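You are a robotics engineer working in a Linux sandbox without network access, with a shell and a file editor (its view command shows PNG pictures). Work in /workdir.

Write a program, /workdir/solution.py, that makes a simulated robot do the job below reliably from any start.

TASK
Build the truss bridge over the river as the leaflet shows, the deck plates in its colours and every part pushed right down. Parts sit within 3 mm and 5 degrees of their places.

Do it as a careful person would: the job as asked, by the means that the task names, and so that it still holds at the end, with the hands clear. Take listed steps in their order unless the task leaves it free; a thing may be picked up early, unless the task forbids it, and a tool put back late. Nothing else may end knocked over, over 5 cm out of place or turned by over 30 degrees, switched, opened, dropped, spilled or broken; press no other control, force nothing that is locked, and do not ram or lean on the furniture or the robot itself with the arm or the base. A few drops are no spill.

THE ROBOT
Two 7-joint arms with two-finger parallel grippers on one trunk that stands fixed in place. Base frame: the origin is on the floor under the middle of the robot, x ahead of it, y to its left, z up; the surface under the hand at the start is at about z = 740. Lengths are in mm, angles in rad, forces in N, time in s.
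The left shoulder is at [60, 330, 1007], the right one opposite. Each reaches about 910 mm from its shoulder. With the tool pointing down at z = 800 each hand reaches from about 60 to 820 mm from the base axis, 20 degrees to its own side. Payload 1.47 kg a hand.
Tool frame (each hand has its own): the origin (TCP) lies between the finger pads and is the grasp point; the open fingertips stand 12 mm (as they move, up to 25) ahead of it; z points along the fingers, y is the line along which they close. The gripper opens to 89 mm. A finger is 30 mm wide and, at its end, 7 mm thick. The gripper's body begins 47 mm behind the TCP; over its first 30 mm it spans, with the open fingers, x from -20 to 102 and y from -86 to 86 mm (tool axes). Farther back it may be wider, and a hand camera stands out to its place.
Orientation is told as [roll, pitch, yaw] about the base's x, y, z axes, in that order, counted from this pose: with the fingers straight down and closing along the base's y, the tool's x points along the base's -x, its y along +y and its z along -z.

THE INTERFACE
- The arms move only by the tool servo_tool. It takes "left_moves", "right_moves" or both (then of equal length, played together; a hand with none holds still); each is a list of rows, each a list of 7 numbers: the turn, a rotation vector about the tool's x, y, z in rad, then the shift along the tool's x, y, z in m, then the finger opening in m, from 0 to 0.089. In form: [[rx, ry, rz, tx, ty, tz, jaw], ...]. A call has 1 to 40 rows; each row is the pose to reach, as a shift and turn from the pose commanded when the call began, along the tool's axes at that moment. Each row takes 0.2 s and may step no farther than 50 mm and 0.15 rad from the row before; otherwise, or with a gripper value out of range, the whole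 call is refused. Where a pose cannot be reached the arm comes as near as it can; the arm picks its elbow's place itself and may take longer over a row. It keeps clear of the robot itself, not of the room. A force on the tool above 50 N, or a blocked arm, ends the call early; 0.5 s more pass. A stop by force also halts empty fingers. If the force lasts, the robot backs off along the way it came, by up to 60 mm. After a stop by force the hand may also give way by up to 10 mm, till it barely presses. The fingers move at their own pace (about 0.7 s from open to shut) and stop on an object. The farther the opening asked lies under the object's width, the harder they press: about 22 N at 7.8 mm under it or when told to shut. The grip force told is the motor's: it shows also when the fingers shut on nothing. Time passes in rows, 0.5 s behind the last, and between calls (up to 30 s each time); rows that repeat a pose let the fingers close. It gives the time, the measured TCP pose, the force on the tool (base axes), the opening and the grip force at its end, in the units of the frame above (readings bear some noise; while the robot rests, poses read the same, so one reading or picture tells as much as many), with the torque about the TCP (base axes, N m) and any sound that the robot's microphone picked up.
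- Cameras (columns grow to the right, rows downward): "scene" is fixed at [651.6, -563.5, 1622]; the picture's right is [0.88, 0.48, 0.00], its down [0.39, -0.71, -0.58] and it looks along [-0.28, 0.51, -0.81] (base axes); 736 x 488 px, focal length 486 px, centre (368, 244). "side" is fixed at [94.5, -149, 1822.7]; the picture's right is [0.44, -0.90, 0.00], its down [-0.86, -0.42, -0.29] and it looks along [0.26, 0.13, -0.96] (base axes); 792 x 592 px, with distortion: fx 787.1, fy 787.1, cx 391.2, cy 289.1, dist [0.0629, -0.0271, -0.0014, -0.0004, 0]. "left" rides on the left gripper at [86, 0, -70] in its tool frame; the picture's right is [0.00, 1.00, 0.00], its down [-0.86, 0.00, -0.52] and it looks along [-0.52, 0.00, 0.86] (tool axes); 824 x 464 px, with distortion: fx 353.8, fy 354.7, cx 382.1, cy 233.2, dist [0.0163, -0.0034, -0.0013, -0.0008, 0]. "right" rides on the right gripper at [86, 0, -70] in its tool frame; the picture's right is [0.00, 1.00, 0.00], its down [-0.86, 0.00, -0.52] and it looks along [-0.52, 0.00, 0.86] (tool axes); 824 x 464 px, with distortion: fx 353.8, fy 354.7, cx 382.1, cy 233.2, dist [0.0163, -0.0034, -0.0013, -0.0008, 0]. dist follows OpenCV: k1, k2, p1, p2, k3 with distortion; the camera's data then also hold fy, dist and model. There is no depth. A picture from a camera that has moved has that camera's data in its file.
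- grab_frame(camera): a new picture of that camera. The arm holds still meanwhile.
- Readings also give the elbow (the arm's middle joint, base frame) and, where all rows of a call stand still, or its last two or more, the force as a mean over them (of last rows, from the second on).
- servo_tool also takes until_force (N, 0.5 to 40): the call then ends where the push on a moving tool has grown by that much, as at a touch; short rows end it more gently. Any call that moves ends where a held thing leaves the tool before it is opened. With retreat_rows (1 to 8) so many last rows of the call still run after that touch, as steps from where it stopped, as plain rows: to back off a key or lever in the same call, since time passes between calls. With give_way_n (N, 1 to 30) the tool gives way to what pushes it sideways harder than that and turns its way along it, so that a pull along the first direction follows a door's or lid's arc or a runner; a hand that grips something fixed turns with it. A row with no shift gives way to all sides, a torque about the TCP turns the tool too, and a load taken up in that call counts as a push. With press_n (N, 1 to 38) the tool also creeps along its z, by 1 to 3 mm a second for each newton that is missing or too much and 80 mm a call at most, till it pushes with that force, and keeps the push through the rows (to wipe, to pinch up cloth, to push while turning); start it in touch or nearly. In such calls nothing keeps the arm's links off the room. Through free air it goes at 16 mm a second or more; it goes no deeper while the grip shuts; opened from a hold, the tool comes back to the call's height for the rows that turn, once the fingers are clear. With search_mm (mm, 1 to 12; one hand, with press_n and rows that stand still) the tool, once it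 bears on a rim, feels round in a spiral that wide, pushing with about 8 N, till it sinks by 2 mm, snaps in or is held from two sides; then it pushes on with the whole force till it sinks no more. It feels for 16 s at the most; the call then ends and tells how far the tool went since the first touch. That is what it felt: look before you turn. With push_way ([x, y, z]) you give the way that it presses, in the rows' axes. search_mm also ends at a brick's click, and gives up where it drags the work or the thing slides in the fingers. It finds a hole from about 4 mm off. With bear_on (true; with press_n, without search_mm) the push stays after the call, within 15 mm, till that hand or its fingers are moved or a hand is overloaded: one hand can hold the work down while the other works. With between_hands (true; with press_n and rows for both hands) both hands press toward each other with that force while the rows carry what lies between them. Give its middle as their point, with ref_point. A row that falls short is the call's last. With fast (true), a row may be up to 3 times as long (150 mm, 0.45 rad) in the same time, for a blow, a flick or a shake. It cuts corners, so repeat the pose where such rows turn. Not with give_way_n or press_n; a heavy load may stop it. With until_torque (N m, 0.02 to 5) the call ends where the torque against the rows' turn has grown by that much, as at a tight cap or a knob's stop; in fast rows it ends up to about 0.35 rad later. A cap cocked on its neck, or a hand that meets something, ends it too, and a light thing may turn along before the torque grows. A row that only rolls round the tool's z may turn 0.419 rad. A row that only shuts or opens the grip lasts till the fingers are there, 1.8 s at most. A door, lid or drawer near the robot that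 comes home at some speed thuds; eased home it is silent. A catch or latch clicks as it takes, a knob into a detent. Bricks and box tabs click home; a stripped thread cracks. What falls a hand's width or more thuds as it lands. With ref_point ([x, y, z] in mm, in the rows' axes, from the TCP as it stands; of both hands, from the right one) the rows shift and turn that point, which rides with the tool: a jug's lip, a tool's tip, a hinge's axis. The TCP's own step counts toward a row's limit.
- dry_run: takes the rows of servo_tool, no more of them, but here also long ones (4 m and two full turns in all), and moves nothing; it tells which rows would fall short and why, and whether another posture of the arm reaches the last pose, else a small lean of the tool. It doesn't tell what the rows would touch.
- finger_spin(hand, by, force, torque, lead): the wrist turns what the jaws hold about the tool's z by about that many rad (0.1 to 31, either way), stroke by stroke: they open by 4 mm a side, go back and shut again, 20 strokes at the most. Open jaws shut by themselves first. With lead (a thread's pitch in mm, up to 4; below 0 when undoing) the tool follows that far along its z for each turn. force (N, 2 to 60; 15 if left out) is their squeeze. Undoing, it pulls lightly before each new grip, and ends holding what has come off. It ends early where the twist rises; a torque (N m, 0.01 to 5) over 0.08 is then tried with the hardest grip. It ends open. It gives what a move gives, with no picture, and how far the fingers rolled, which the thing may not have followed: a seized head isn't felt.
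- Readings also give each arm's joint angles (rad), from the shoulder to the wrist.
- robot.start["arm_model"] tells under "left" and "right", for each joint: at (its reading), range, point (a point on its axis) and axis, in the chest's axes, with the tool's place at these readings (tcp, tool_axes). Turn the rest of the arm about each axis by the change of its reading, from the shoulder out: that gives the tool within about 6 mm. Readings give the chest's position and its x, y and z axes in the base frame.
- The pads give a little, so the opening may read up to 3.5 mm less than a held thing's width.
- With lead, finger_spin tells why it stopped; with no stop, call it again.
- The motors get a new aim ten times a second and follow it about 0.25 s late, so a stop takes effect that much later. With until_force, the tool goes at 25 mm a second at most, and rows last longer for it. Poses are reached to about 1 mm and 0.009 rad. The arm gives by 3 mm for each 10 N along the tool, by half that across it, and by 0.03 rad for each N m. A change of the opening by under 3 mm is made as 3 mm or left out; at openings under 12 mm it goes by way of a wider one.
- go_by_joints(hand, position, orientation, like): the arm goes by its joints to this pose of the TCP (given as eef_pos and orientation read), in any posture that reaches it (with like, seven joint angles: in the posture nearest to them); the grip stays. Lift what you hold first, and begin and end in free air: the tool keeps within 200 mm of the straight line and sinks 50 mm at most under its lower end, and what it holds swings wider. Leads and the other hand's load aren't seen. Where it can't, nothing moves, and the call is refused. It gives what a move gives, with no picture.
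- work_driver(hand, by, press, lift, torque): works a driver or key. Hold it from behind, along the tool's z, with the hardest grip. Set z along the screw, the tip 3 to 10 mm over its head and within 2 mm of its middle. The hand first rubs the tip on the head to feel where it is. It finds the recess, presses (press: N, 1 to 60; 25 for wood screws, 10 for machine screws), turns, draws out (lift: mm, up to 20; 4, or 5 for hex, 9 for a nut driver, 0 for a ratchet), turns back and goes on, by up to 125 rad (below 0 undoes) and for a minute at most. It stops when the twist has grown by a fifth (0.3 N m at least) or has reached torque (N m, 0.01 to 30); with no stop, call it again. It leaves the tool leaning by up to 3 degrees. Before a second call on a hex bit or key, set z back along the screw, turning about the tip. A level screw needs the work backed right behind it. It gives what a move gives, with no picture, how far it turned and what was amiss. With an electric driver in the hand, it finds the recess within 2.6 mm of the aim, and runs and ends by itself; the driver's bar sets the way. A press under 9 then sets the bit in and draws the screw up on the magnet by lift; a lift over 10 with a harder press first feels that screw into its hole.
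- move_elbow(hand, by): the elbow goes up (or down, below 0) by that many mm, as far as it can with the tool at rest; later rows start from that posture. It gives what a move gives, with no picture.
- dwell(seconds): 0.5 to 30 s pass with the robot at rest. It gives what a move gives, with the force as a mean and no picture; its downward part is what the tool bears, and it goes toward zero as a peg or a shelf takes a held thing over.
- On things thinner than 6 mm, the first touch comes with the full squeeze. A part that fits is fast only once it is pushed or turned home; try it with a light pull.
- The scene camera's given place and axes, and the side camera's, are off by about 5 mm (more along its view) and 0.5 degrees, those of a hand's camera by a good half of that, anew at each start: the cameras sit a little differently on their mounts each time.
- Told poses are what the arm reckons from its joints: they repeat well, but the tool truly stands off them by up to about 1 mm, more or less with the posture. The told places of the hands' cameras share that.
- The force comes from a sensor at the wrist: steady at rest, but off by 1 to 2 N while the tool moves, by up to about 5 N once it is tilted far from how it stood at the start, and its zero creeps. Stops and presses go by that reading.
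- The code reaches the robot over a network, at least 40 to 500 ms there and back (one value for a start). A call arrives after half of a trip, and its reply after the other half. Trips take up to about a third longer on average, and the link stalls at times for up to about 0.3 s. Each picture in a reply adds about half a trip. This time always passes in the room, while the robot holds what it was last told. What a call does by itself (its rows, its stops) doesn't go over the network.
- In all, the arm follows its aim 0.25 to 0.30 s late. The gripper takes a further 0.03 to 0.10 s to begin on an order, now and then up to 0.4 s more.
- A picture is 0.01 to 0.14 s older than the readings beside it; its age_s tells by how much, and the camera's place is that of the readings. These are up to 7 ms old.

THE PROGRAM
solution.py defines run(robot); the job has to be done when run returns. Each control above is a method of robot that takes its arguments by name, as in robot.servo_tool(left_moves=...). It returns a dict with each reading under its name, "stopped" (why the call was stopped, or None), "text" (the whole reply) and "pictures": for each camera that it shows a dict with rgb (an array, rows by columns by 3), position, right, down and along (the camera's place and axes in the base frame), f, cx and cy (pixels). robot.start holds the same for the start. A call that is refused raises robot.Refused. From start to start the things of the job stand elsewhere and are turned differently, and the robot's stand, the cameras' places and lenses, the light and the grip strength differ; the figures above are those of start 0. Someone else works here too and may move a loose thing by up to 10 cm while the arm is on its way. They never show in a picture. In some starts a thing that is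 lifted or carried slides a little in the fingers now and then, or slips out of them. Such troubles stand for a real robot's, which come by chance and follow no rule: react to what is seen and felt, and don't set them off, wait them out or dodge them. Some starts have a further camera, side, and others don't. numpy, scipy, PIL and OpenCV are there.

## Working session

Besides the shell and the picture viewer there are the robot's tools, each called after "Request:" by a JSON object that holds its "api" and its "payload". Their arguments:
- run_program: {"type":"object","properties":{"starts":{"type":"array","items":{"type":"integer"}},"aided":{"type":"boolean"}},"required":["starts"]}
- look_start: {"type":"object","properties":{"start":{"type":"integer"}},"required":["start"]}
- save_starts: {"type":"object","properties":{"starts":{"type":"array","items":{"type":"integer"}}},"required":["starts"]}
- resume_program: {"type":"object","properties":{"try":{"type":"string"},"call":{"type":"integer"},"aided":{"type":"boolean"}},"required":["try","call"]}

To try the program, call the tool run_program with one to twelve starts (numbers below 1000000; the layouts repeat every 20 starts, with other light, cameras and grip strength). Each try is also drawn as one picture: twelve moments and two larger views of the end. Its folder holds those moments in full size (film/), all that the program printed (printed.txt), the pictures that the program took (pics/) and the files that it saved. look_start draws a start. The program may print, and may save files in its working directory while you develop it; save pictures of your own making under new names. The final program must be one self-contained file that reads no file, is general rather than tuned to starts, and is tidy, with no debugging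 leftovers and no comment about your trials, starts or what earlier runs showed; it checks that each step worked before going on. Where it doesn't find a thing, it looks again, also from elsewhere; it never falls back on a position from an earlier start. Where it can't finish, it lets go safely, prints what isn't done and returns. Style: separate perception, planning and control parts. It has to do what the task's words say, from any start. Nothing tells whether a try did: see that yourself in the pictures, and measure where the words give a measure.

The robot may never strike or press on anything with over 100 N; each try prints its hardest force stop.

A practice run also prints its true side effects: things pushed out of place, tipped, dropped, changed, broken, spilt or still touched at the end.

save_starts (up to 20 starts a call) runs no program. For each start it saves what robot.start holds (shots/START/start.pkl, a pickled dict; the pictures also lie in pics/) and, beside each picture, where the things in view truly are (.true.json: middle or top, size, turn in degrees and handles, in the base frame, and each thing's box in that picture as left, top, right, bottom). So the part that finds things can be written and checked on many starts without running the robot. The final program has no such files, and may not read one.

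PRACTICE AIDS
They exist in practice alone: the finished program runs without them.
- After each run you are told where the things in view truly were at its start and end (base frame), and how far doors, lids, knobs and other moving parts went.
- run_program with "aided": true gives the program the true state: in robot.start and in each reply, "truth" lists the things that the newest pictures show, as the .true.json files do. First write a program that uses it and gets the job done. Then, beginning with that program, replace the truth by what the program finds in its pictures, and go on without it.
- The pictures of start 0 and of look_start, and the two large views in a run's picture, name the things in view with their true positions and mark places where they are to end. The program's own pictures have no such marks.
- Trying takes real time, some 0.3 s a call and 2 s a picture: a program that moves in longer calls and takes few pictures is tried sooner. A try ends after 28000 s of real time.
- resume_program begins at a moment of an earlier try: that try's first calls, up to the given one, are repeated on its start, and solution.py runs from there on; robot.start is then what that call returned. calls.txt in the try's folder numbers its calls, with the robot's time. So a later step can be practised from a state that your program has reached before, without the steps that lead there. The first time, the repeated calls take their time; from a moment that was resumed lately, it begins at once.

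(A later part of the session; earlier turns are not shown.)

Request:
{"api": "look_start", "payload": {"start": 1}}

```text
t: 0.0
left_eef_pos: [436.5, 153.0, 993.7]
left_orientation: [0.0, 0.0, 0.002]
left_wrist_force: [0.0, 0.0, 0.0]
left_torque: [0.0, 0.0, 0.0]
left_opening: 88.8
left_finger_force: 0.0
left_joint angles: [0.689, -0.199, -0.232, 2.169, -0.049, 1.166, -2.66]
left_elbow: [61.9, 343.9, 1304.0]
right_eef_pos: [439.4, -145.7, 1061.2]
right_orientation: [0.0, -0.002, 0.0]
right_wrist_force: [0.0, 0.0, 0.0]
right_torque: [0.0, 0.0, 0.0]
right_opening: 88.8
right_finger_force: 0.1
right_joint angles: [1.515, -0.349, -0.901, 1.972, -0.276, 1.396, -2.449]
right_elbow: [96.8, -402.0, 1294.2]
chest position: [-0.1, -0.1, 1006.8]
chest axes: [[1.0, 0.0004, 0.0], [-0.0004, 1.0, 0.0], [0.0, 0.0, 1.0]]
pictures: runs/002_start1/pics/000_scene.png, runs/002_start1/pics/000_right.png, runs/002_start1/pics/000_left.png, runs/002_start1/pics/000_side.png
```

View /workdir/runs/002_start1/pics/000_side.png

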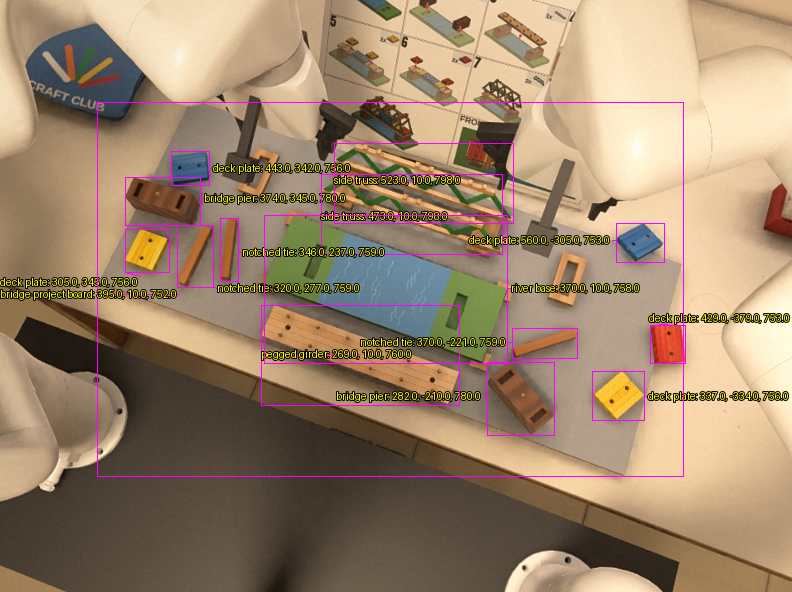

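View /workdir/runs/002_start1/pics/000_scene.png

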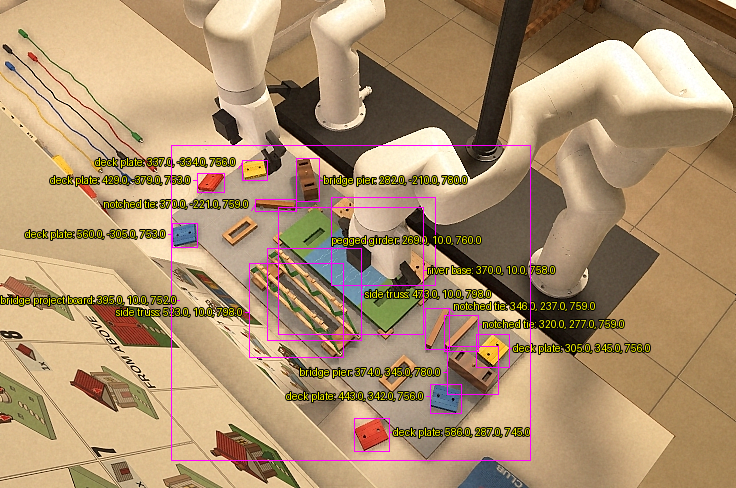

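```bash
cd /workdir; mkdir -p v; python3 -c "
import pickle,cv2,numpy as np
for s in (0,6):
    st=pickle.load(open(f'shots/{s}/start.pkl','rb'))
    for c,p in st['pictures'].items():
        cv2.imwrite(f'v/s{s}_{c}.png',cv2.resize(p['rgb'][...,::-1],None,fx=2,fy=2,interpolation=cv2.INTER_CUBIC))
"
```

```text
(no output)
```

View /workdir/v/s0_side.png

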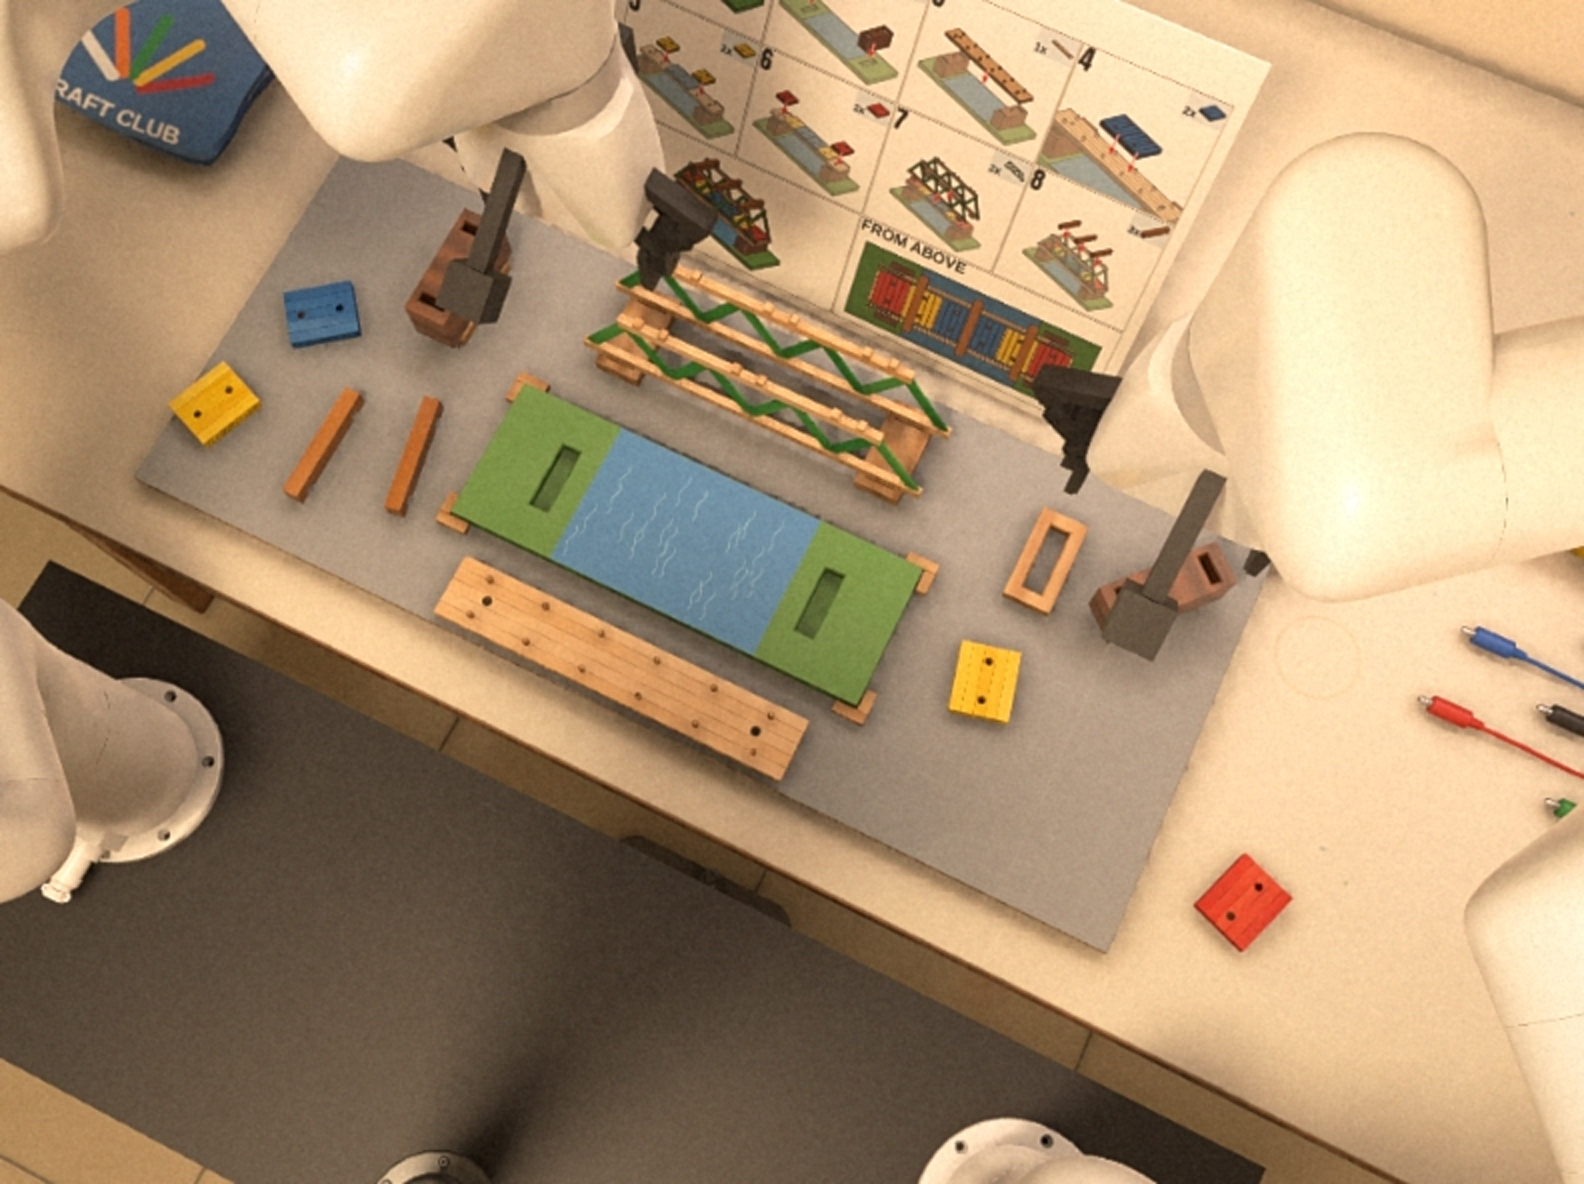

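```bash
cd /workdir; python3 -c "
import pickle,cv2,numpy as np
for c in ('side','scene','left','right'):
  for k in range(0,20,4):
    ims=[]
    for s in range(k,k+4):
        st=pickle.load(open(f'shots/{s}/start.pkl','rb'))
        im=st['pictures'][c]['rgb'][...,::-1].copy()
        if s==k: pass
        if c=='side' or c=='scene': print(c,s,im.shape,st['pictures'][c]['position'],st['pictures'][c]['f'])
        elif c=='left': print(c,s,im.shape,st['pictures'][c]['f'],st['pictures'][c].get('dist'), st['pictures'][c]['position']-np.array(st['left_eef_pos']),st['pictures'][c]['along'])
        sz={'side':(792,592),'scene':(792,528),'left':(824,464),'right':(824,464)}[c]
        im=cv2.resize(im,sz)
        cv2.putText(im,str(s),(10,30),0,1,(255,0,255),2)
        ims.append(im)
    cv2.imwrite(f'v/m_{c}_{k}.png',np.vstack([np.hstack(ims[:2]),np.hstack(ims[2:])]))
"
```

```text
side 0 (592, 792, 3) [  94.5 -149.  1822.7] 787.1
side 1 (592, 792, 3) [  77.4 -107.7 1758.2] 750.0
side 2 (592, 792, 3) [-103.3  -70.2 2095.4] 800.9
side 3 (592, 792, 3) [ 431.7  150.8 1809.6] 594.6
side 4 (592, 792, 3) [ -22.8   29.1 1807.6] 674.6
side 5 (592, 792, 3) [ 173.7  893.8 1185.4] 713.8
side 6 (592, 792, 3) [-153.  -563.7 1544.3] 711.1
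side 7 (592, 792, 3) [-105.7  740.2 1149.5] 715.6
side 8 (592, 792, 3) [-6.0000e-01 -1.0778e+03  1.5295e+03] 800.9
side 9 (592, 792, 3) [  85.2 -768.8 1262.7] 704.3
side 10 (592, 792, 3) [  32.4 -972.2 1201.6] 716.8
side 11 (592, 792, 3) [ -62.4 -709.9 2289.6] 800.9
side 12 (592, 792, 3) [  25.2  -84.  1770.7] 696.2
side 13 (592, 792, 3) [ -53.5   20.6 2152.1] 800.9
side 14 (592, 792, 3) [  16.7 -208.5 1797.1] 765.0
side 15 (592, 792, 3) [ 113.1  -59.4 1863.7] 762.4
side 16 (592, 792, 3) [ 747.5 -241.3 1803.6] 667.0
side 17 (592, 792, 3) [ 194.7  327.7 1753.5] 548.5
side 18 (592, 792, 3) [  92.9  -67.7 1804.6] 699.5
side 19 (592, 792, 3) [ -70.3  987.  2206.4] 800.9
scene 0 (488, 736, 3) [ 651.6 -563.5 1622. ] 486.0
scene 1 (488, 736, 3) [ 841.9  520.5 1938.8] 653.6
scene 2 (488, 736, 3) [ 276.5  800.5 1430.3] 534.9
scene 3 (488, 736, 3) [  96.6  986.3 1544. ] 670.4
scene 4 (488, 736, 3) [ 711.5  567.3 1563.3] 446.8
scene 5 (488, 736, 3) [ 783.2 -354.9 1651.5] 517.5
scene 6 (488, 736, 3) [ 758.3 -491.3 1652. ] 527.8
scene 7 (488, 736, 3) [ 807.  -436.4 1670.2] 554.1
scene 8 (488, 736, 3) [ 810.7 -453.4 1643.1] 510.2
scene 9 (488, 736, 3) [ 776.4 -395.2 1638.5] 496.0
scene 10 (488, 736, 3) [ 815.6  816.1 1674. ] 670.4
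scene 11 (488, 736, 3) [ 710.4  625.  1604.8] 472.2
scene 12 (488, 736, 3) [ 770.   684.1 1368. ] 545.5
scene 13 (488, 736, 3) [ 676.5 -604.3 1567.1] 486.0
scene 14 (488, 736, 3) [ 718.   784.  1815.1] 627.1
scene 15 (488, 736, 3) [ 787.4 -481.8 1627.4] 462.0
scene 16 (488, 736, 3) [ 222.5  717.  1375. ] 539.0
scene 17 (488, 736, 3) [ 809.3  416.5 1649.3] 580.7
scene 18 (488, 736, 3) [ 741.8 1081.2 1564. ] 670.4
scene 19 (488, 736, 3) [ 752.5 1197.  2127.7] 670.4
left 0 (464, 824, 3) 353.8 [ 0.0163 -0.0034 -0.0013 -0.0008  0.    ] [-87.   -0.6  69.9] [ 0.5149  0.0017 -0.8573]
left 1 (464, 824, 3) 353.8 [ 0.0163 -0.0034 -0.0013 -0.0008  0.    ] [-86.5   0.5  69.6] [ 0.5164  0.0023 -0.8563]
left 2 (464, 824, 3) 353.8 [ 0.0163 -0.0034 -0.0013 -0.0008  0.    ] [-86.    0.7  69.8] [ 0.517   0.0012 -0.856 ]
left 3 (464, 824, 3) 353.8 [ 0.0163 -0.0034 -0.0013 -0.0008  0.    ] [-86.1  -1.2  69.7] [ 0.5176  0.001  -0.8556]
left 4 (464, 824, 3) 353.8 [ 0.0163 -0.0034 -0.0013 -0.0008  0.    ] [-85.9  -0.6  69.8] [ 5.181e-01 -5.000e-04 -8.554e-01]
left 5 (464, 824, 3) 353.8 [ 0.0163 -0.0034 -0.0013 -0.0008  0.    ] [-87.7  -0.2  69.6] [ 0.5194  0.0015 -0.8545]
left 6 (464, 824, 3) 353.8 [ 0.0163 -0.0034 -0.0013 -0.0008  0.    ] [-87.2   0.4  69.8] [ 5.158e-01 -2.000e-04 -8.567e-01]
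left 7 (464, 824, 3) 353.8 [ 0.0163 -0.0034 -0.0013 -0.0008  0.    ] [-86.   -0.9  69.5] [ 5.154e-01 -1.000e-04 -8.570e-01]
left 8 (464, 824, 3) 353.8 [ 0.0163 -0.0034 -0.0013 -0.0008  0.    ] [-85.6   0.8  69.8] [ 5.173e-01 -7.000e-04 -8.557e-01]
left 9 (464, 824, 3) 353.8 [ 0.0163 -0.0034 -0.0013 -0.0008  0.    ] [-87.3  -0.7  69.5] [ 0.5192  0.0011 -0.8546]
left 10 (464, 824, 3) 353.8 [ 0.0163 -0.0034 -0.0013 -0.0008  0.    ] [-86.5  -0.8  69.8] [ 5.167e-01  1.000e-04 -8.562e-01]
left 11 (464, 824, 3) 353.8 [ 0.0163 -0.0034 -0.0013 -0.0008  0.    ] [-86.1   1.1  69.8] [ 0.5168 -0.0011 -0.8561]
left 12 (464, 824, 3) 353.8 [ 0.0163 -0.0034 -0.0013 -0.0008  0.    ] [-86.9   0.8  69.8] [ 5.149e-01  3.000e-04 -8.573e-01]
left 13 (464, 824, 3) 353.8 [ 0.0163 -0.0034 -0.0013 -0.0008  0.    ] [-86.9   0.6  69.8] [ 0.5157  0.0016 -0.8568]
left 14 (464, 824, 3) 353.8 [ 0.0163 -0.0034 -0.0013 -0.0008  0.    ] [-85.4  -1.1  69.6] [ 0.517   0.0021 -0.856 ]
left 15 (464, 824, 3) 353.8 [ 0.0163 -0.0034 -0.0013 -0.0008  0.    ] [-85.8  -1.   69.6] [ 0.5166  0.0025 -0.8562]
left 16 (464, 824, 3) 353.8 [ 0.0163 -0.0034 -0.0013 -0.0008  0.    ] [-86.3   0.9  69.7] [ 5.181e-01 -7.000e-04 -8.553e-01]
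left 17 (464, 824, 3) 353.8 [ 0.0163 -0.0034 -0.0013 -0.0008  0.    ] [-85.9   0.8  70. ] [ 0.5168  0.001  -0.8562]
left 18 (464, 824, 3) 353.8 [ 0.0163 -0.0034 -0.0013 -0.0008  0.    ] [-87.4   1.2  69.9] [ 5.166e-01  8.000e-04 -8.562e-01]
left 19 (464, 824, 3) 353.8 [ 0.0163 -0.0034 -0.0013 -0.0008  0.    ] [-85.9   0.9  69.4] [ 0.5202  0.0021 -0.854 ]
```

View /workdir/v/m_side_4.png

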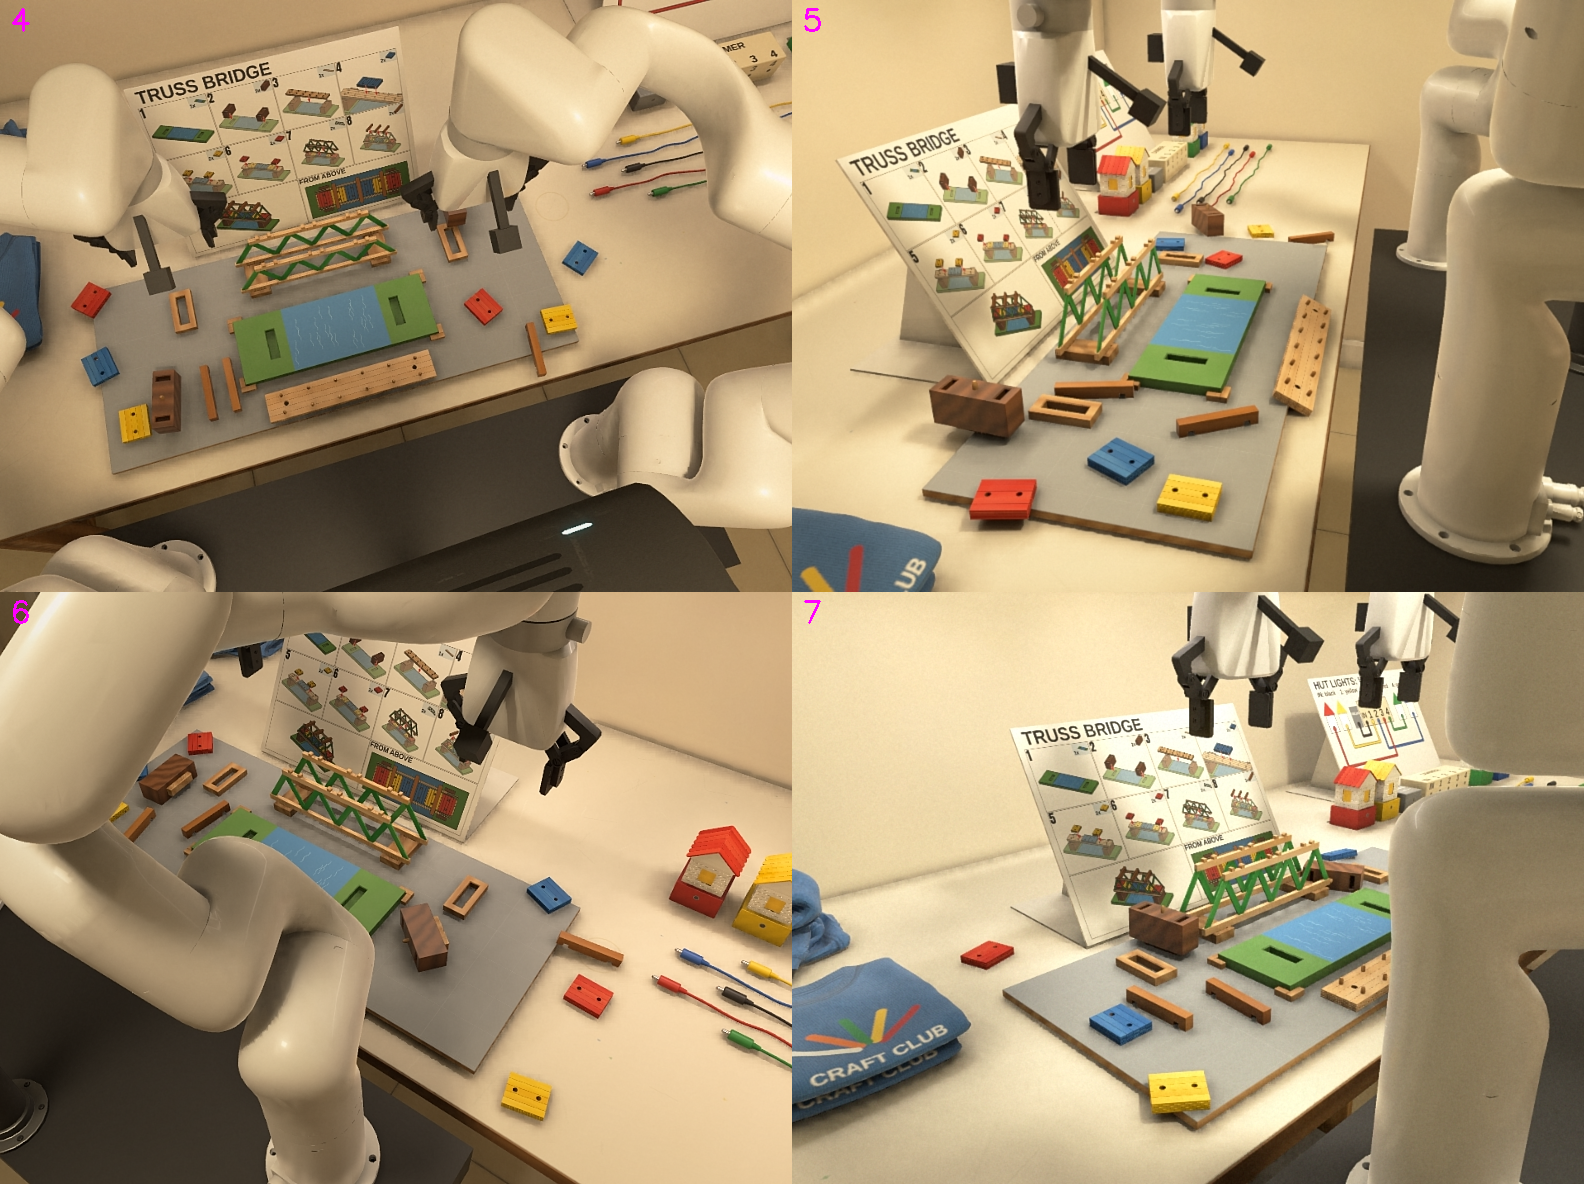

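View /workdir/v/m_side_8.png

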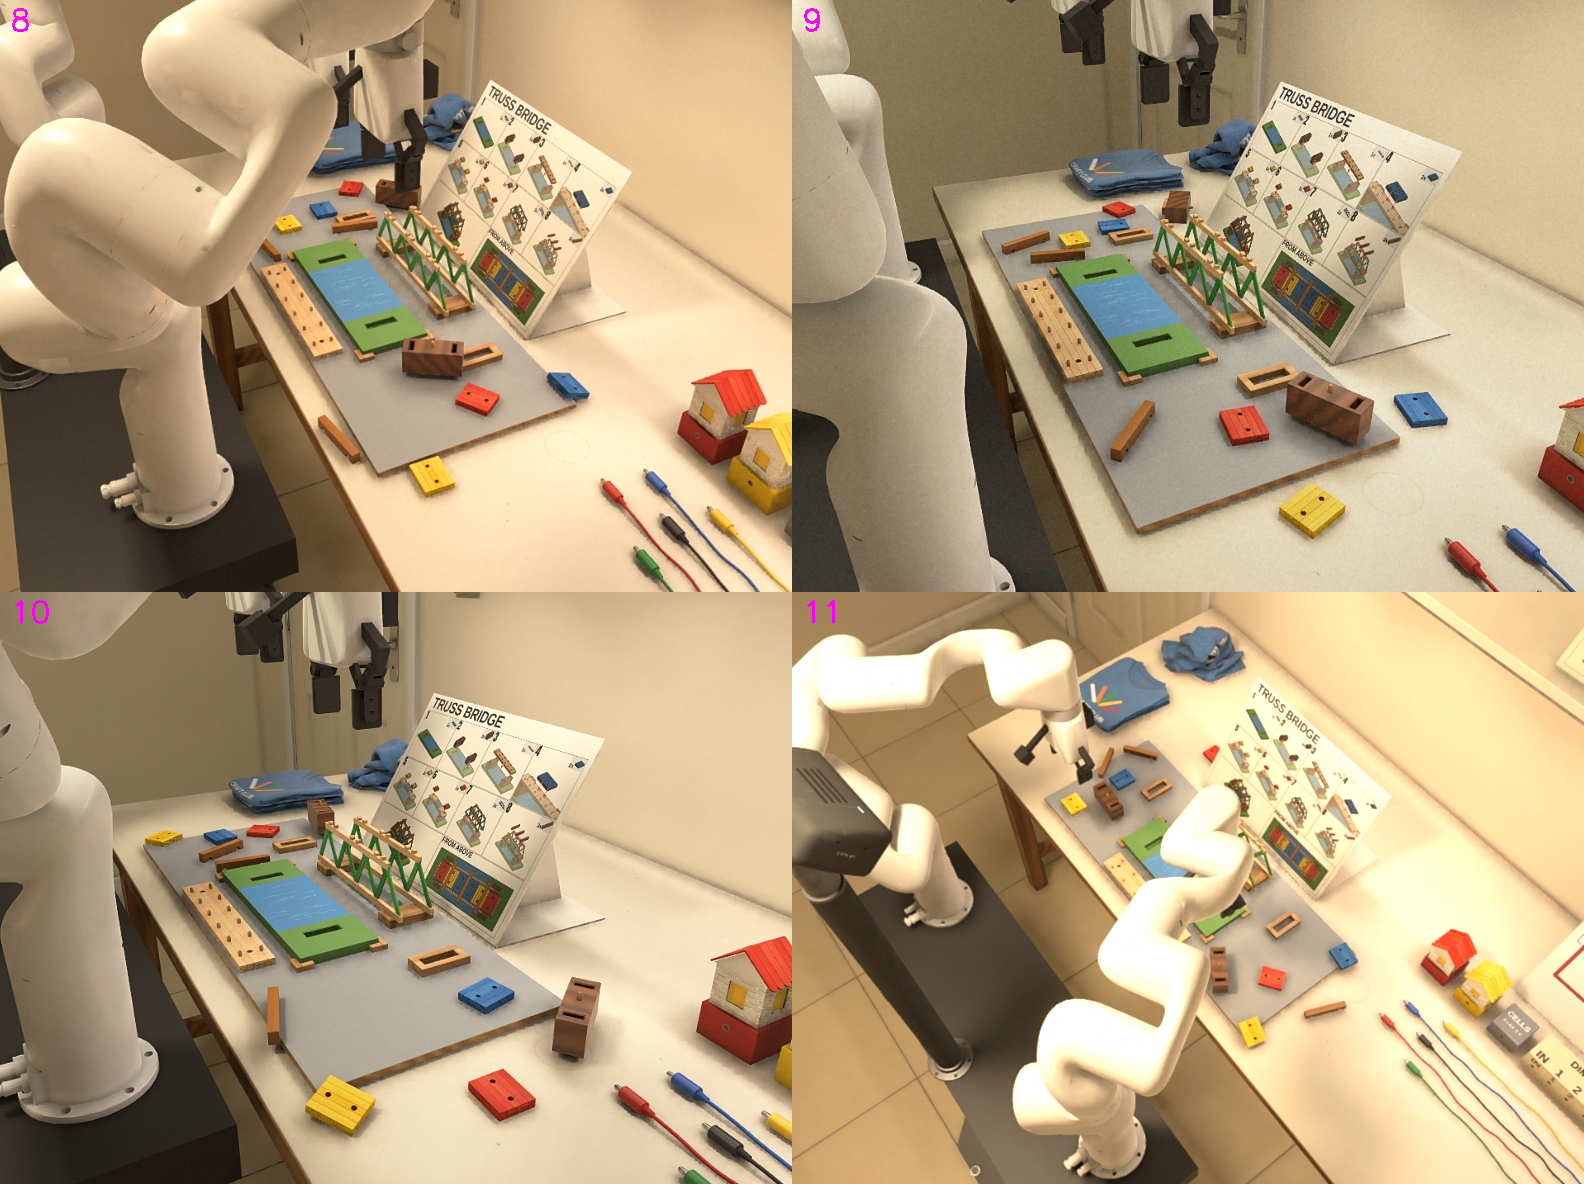

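View /workdir/v/m_side_12.png

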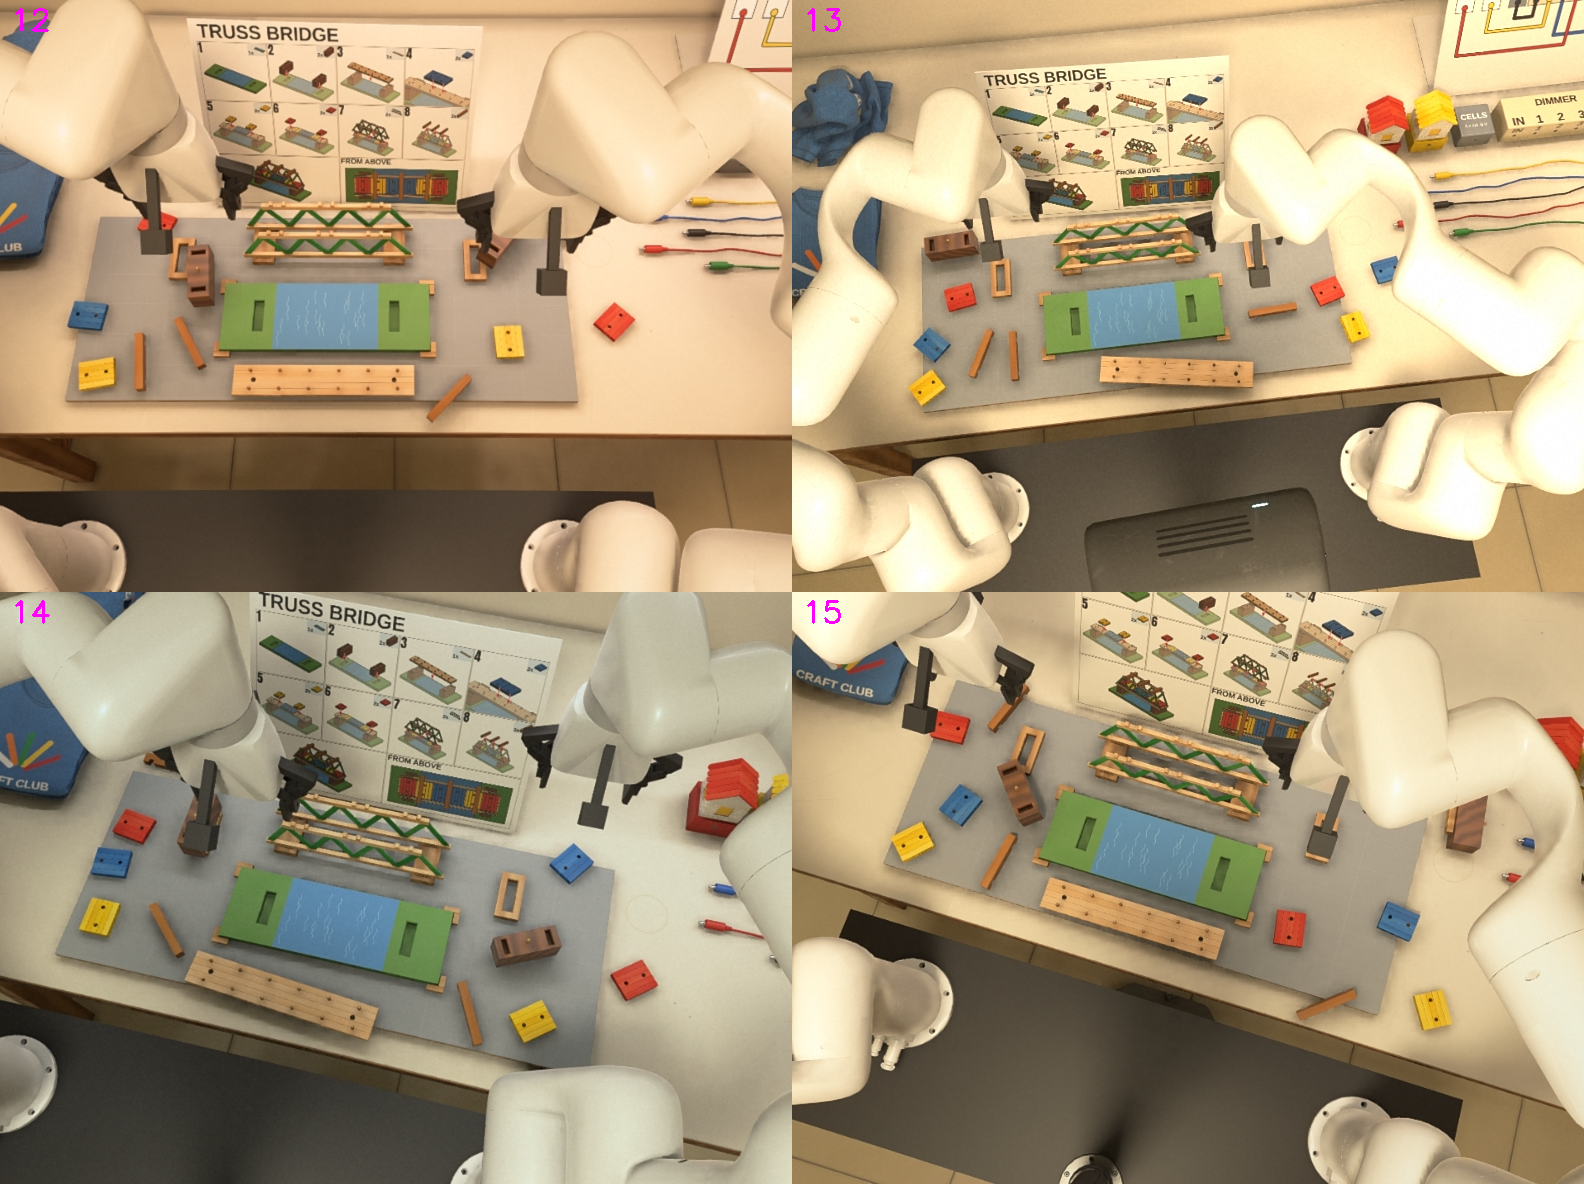

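View /workdir/v/m_side_16.png

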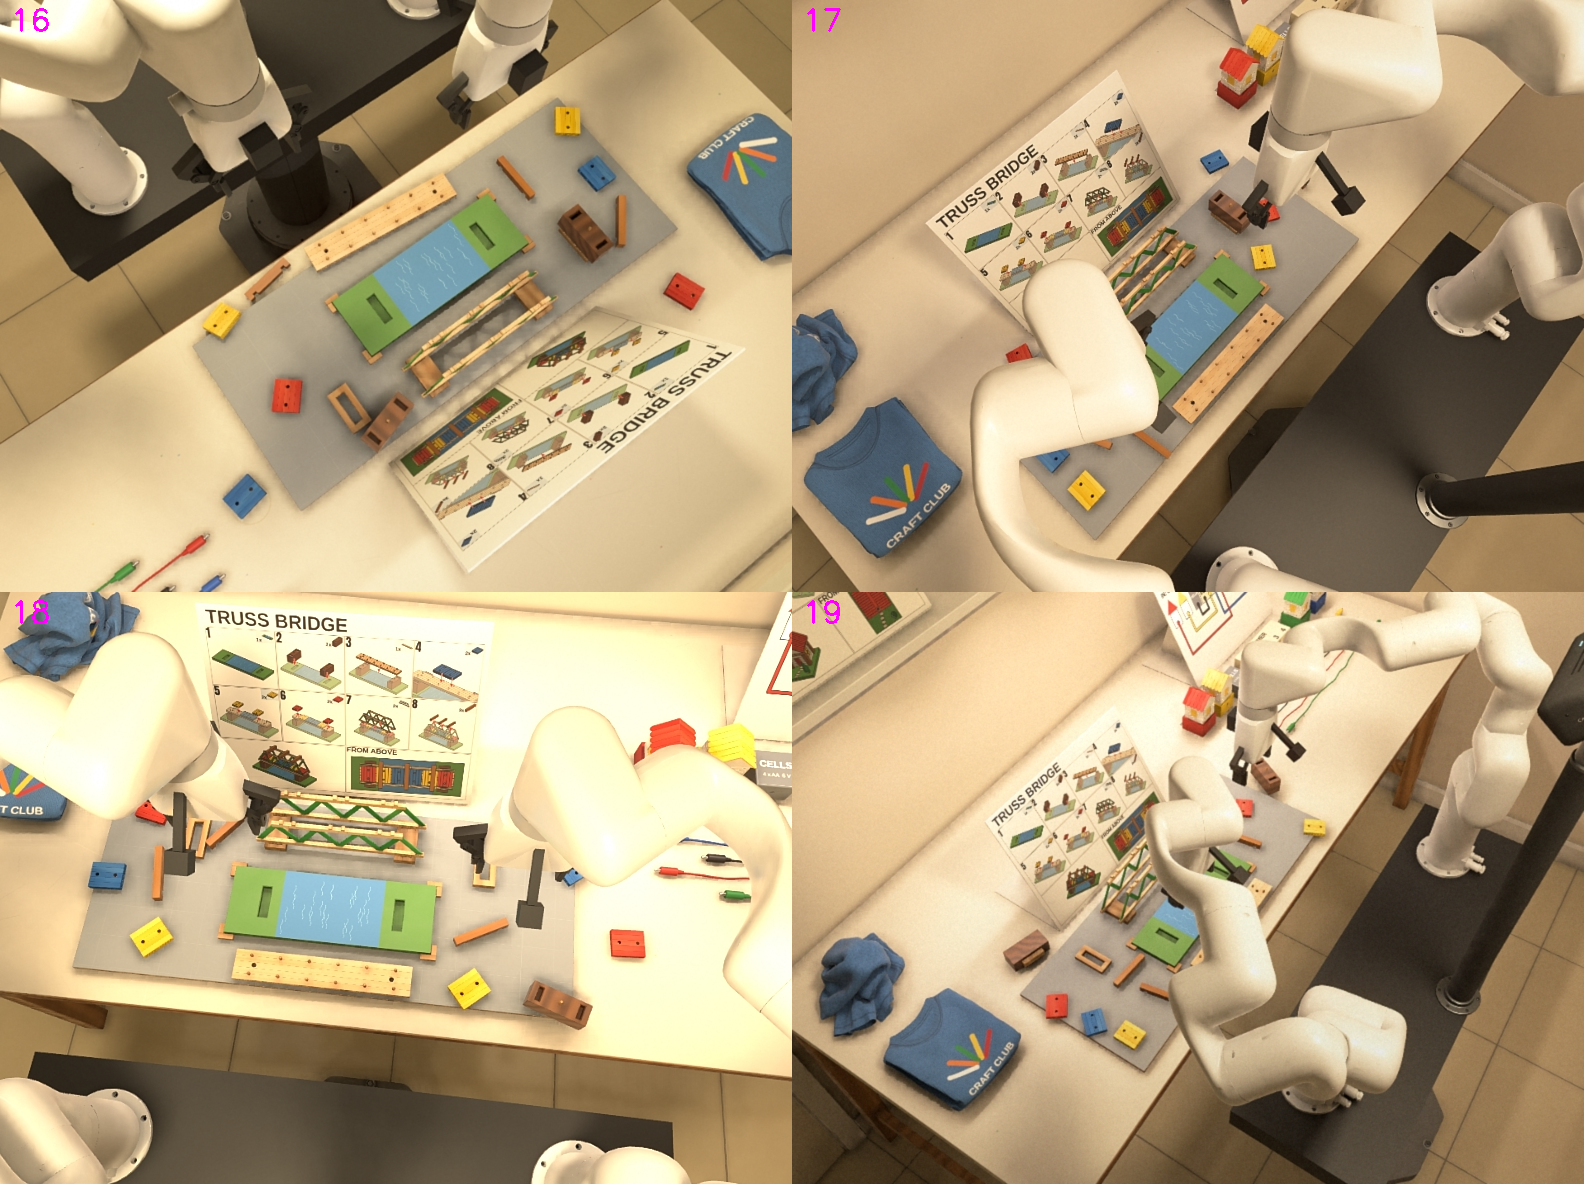

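View /workdir/v/m_side_0.png

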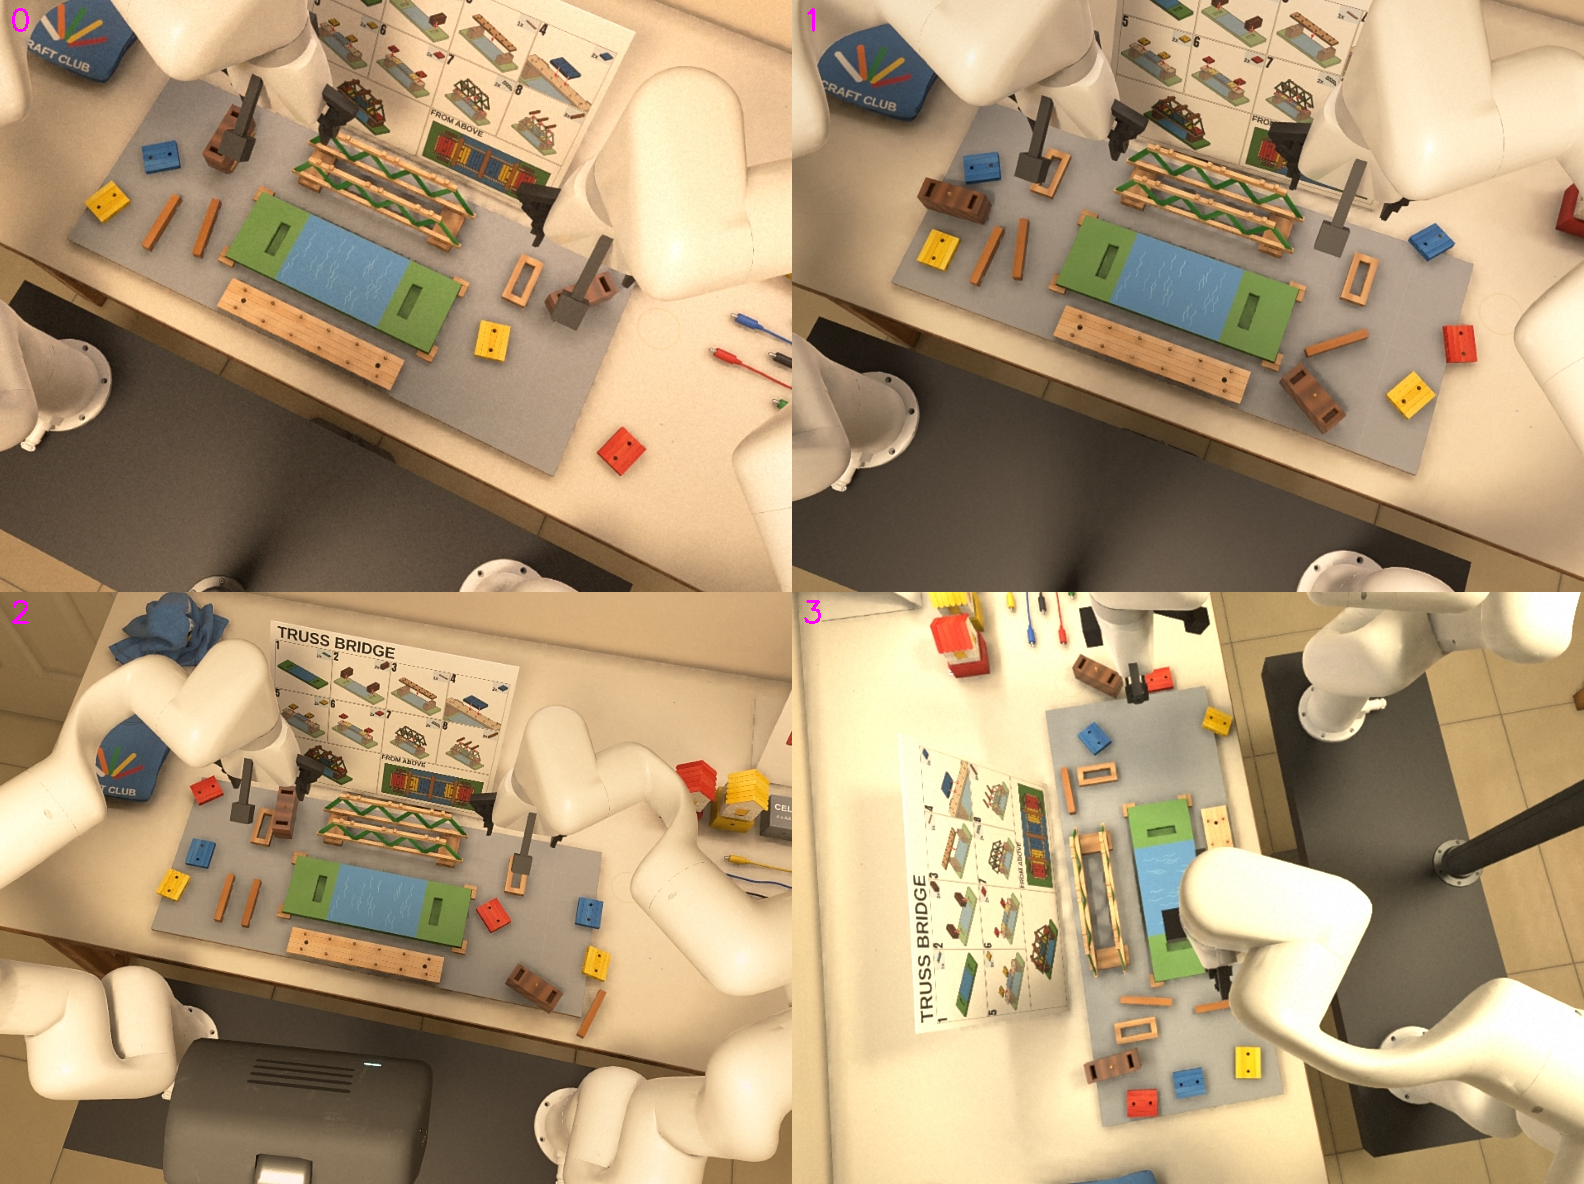

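```bash
mkdir -p /workdir/dev; cd /workdir; cat > dev/xlib.py <<'E'
import numpy as np, cv2, pickle, time
from scipy.spatial.transform import Rotation as Rot
R0=np.diag([-1.,1,-1])
def rpy2R(o): return Rot.from_euler('xyz',o).as_matrix()@R0
def R2rpy(R): return Rot.from_matrix(R@R0.T).as_euler('xyz')
def down(yaw=0,pitch=0,roll=0): return rpy2R([roll,pitch,yaw])
class X:
    def __init__(s,robot):
        s.r=robot; s.last=dict(robot.start); s.jaw={h:s.last[h+'_opening']/1000 for h in('left','right')}
        for h in s.jaw:
            if s.jaw[h]>0.088: s.jaw[h]=0.089
        s.log=[]
    def pose(s,h): return np.array(s.last[h+'_eef_pos']),rpy2R(s.last[h+'_orientation'])
    def call(s,name,**k):
        r=getattr(s.r,name)(**k); s.last.update(r); return r
    def rows(s,h,p,R,jaw,step=30,turn=0.12,hold=0):
        p0,Ra=s.pose(h)
        d=Ra.T@(np.array(p)-p0); w=Rot.from_matrix(Ra.T@R).as_rotvec()
        n=max(1,int(np.ceil(max(np.linalg.norm(d)/step,np.linalg.norm(w)/turn))))
        rows=[list(w*i/n)+list(d*i/n/1000)+[jaw] for i in range(1,n+1)]
        return rows+[rows[-1]]*hold
    def go(s,h,p,R=None,jaw=None,step=30,turn=0.12,hold=0,**k):
        if R is None: R=s.pose(h)[1]
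        if jaw is not None: s.jaw[h]=jaw/1000
        while True:
            rows=s.rows(h,p,R,s.jaw[h],step,turn,hold)
            r=s.call('servo_tool',**{h+'_moves':rows[:40]},**k)
            if len(rows)<=40 or r['stopped']: return r
    def rel(s,h,d,**k): return s.go(h,s.pose(h)[0]+np.array(d),**k)
    def grip(s,h,jaw,n=1):
        s.jaw[h]=jaw/1000
        return s.call('servo_tool',**{h+'_moves':[[0,0,0,0,0,0,s.jaw[h]]]*n})
    def pic(s,c,tag=''):
        r=s.call('grab_frame',camera=c)
        s.log.append((tag,c,r)); return r['pictures'][c]
    def show(s,h,tag=''):
        l=s.last; print(tag,'t',l['t'],'p',l[h+'_eef_pos'],'o',l[h+'_orientation'],'F',l[h+'_wrist_force'],'T',l[h+'_torque'],'op',l[h+'_opening'],l[h+'_finger_force'],'stop',l['stopped'])
    def save(s,n='log.pkl'): pickle.dump(s.log,open(n,'wb'))
    def lookpose(s,target,dist,yaw,pitch):
        R=down(yaw,pitch); a=R@np.array([-0.517,0,0.856])
        return np.array(target)-a*dist-R@np.array([86,0,-70.]),R
E
cat > dev/e1.py <<'E'
def run(robot):
    x=X(robot)
    r=x.go('right',[400,-400,1050]); print(r['text']); print(list(r), list(r['pictures']))
    h='left'
    for tag,t,d,yaw,pitch in [('leaf',[650,60,880],260,0,-0.55),('leaf2',[650,140,900],170,0,-0.55),('leaf3',[650,-20,900],170,0,-0.55),('leaf4',[610,-20,810],230,0,-0.1),
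         ('truss',[473,60,800],230,0,-0.4),('truss2',[473,160,790],200,0,-0.4),('truss3',[490,60,840],200,0,0.3),('base',[370,160,765],200,0,0),('girder',[269,140,760],180,0,0),
         ('pier',[470,295,800],200,0,0),('pier2',[470,295,790],200,1.2,-0.3),('tie',[330,300,760],180,-1.3,-0.3),('plate',[409,382,760],170,0,0)]:
        p,R=x.lookpose(t,d,yaw,pitch)
        p0=x.pose(h)[0]
        x.go(h,[p0[0],p0[1],max(p0[2],920)])
        x.go(h,[p[0],p[1],max(p[2],920)],R)
        x.go(h,p,R); x.show(h,tag); print('   want',p.round(1))
        x.pic(h,tag)
    r=x.call('grab_frame',camera='scene'); print(r['text']); print(r.get('truth'))
    x.save()
E
cat dev/xlib.py dev/e1.py > solution.py; python3 -c "
exec(open('solution.py').read())
for t,d,yaw,pitch in [([650,60,880],260,0,-0.55),([650,140,900],170,0,-0.55),([610,-20,810],230,0,-0.1),([473,60,800],230,0,-0.4),([473,160,790],200,0,-0.4),([490,60,840],200,0,0.3),([370,160,765],200,0,0),([269,140,760],180,0,0),([470,295,790],200,1.2,-0.3),([330,300,760],180,-1.3,-0.3),([409,382,760],170,0,0)]:
    p,R=X.lookpose(None,t,d,yaw,pitch); print(p.round(),R[:,2].round(2))
"
```

```text
[529.  60. 985.] [ 0.52  0.   -0.85]
[609. 140. 963.] [ 0.52  0.   -0.85]
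[565. -20. 933.] [ 0.1  0.  -1. ]
[393.  60. 904.] [ 0.39  0.   -0.92]
[418. 160. 876.] [ 0.39  0.   -0.92]
[503.  60. 942.] [-0.3   0.   -0.96]
[353. 160. 866.] [ 0.  0. -1.]
[262. 140. 844.] [ 0.  0. -1.]
[453. 252. 882.] [ 0.11  0.28 -0.96]
[322. 330. 838.] [ 0.08 -0.28 -0.96]
[407. 382. 836.] [ 0.  0. -1.]
```

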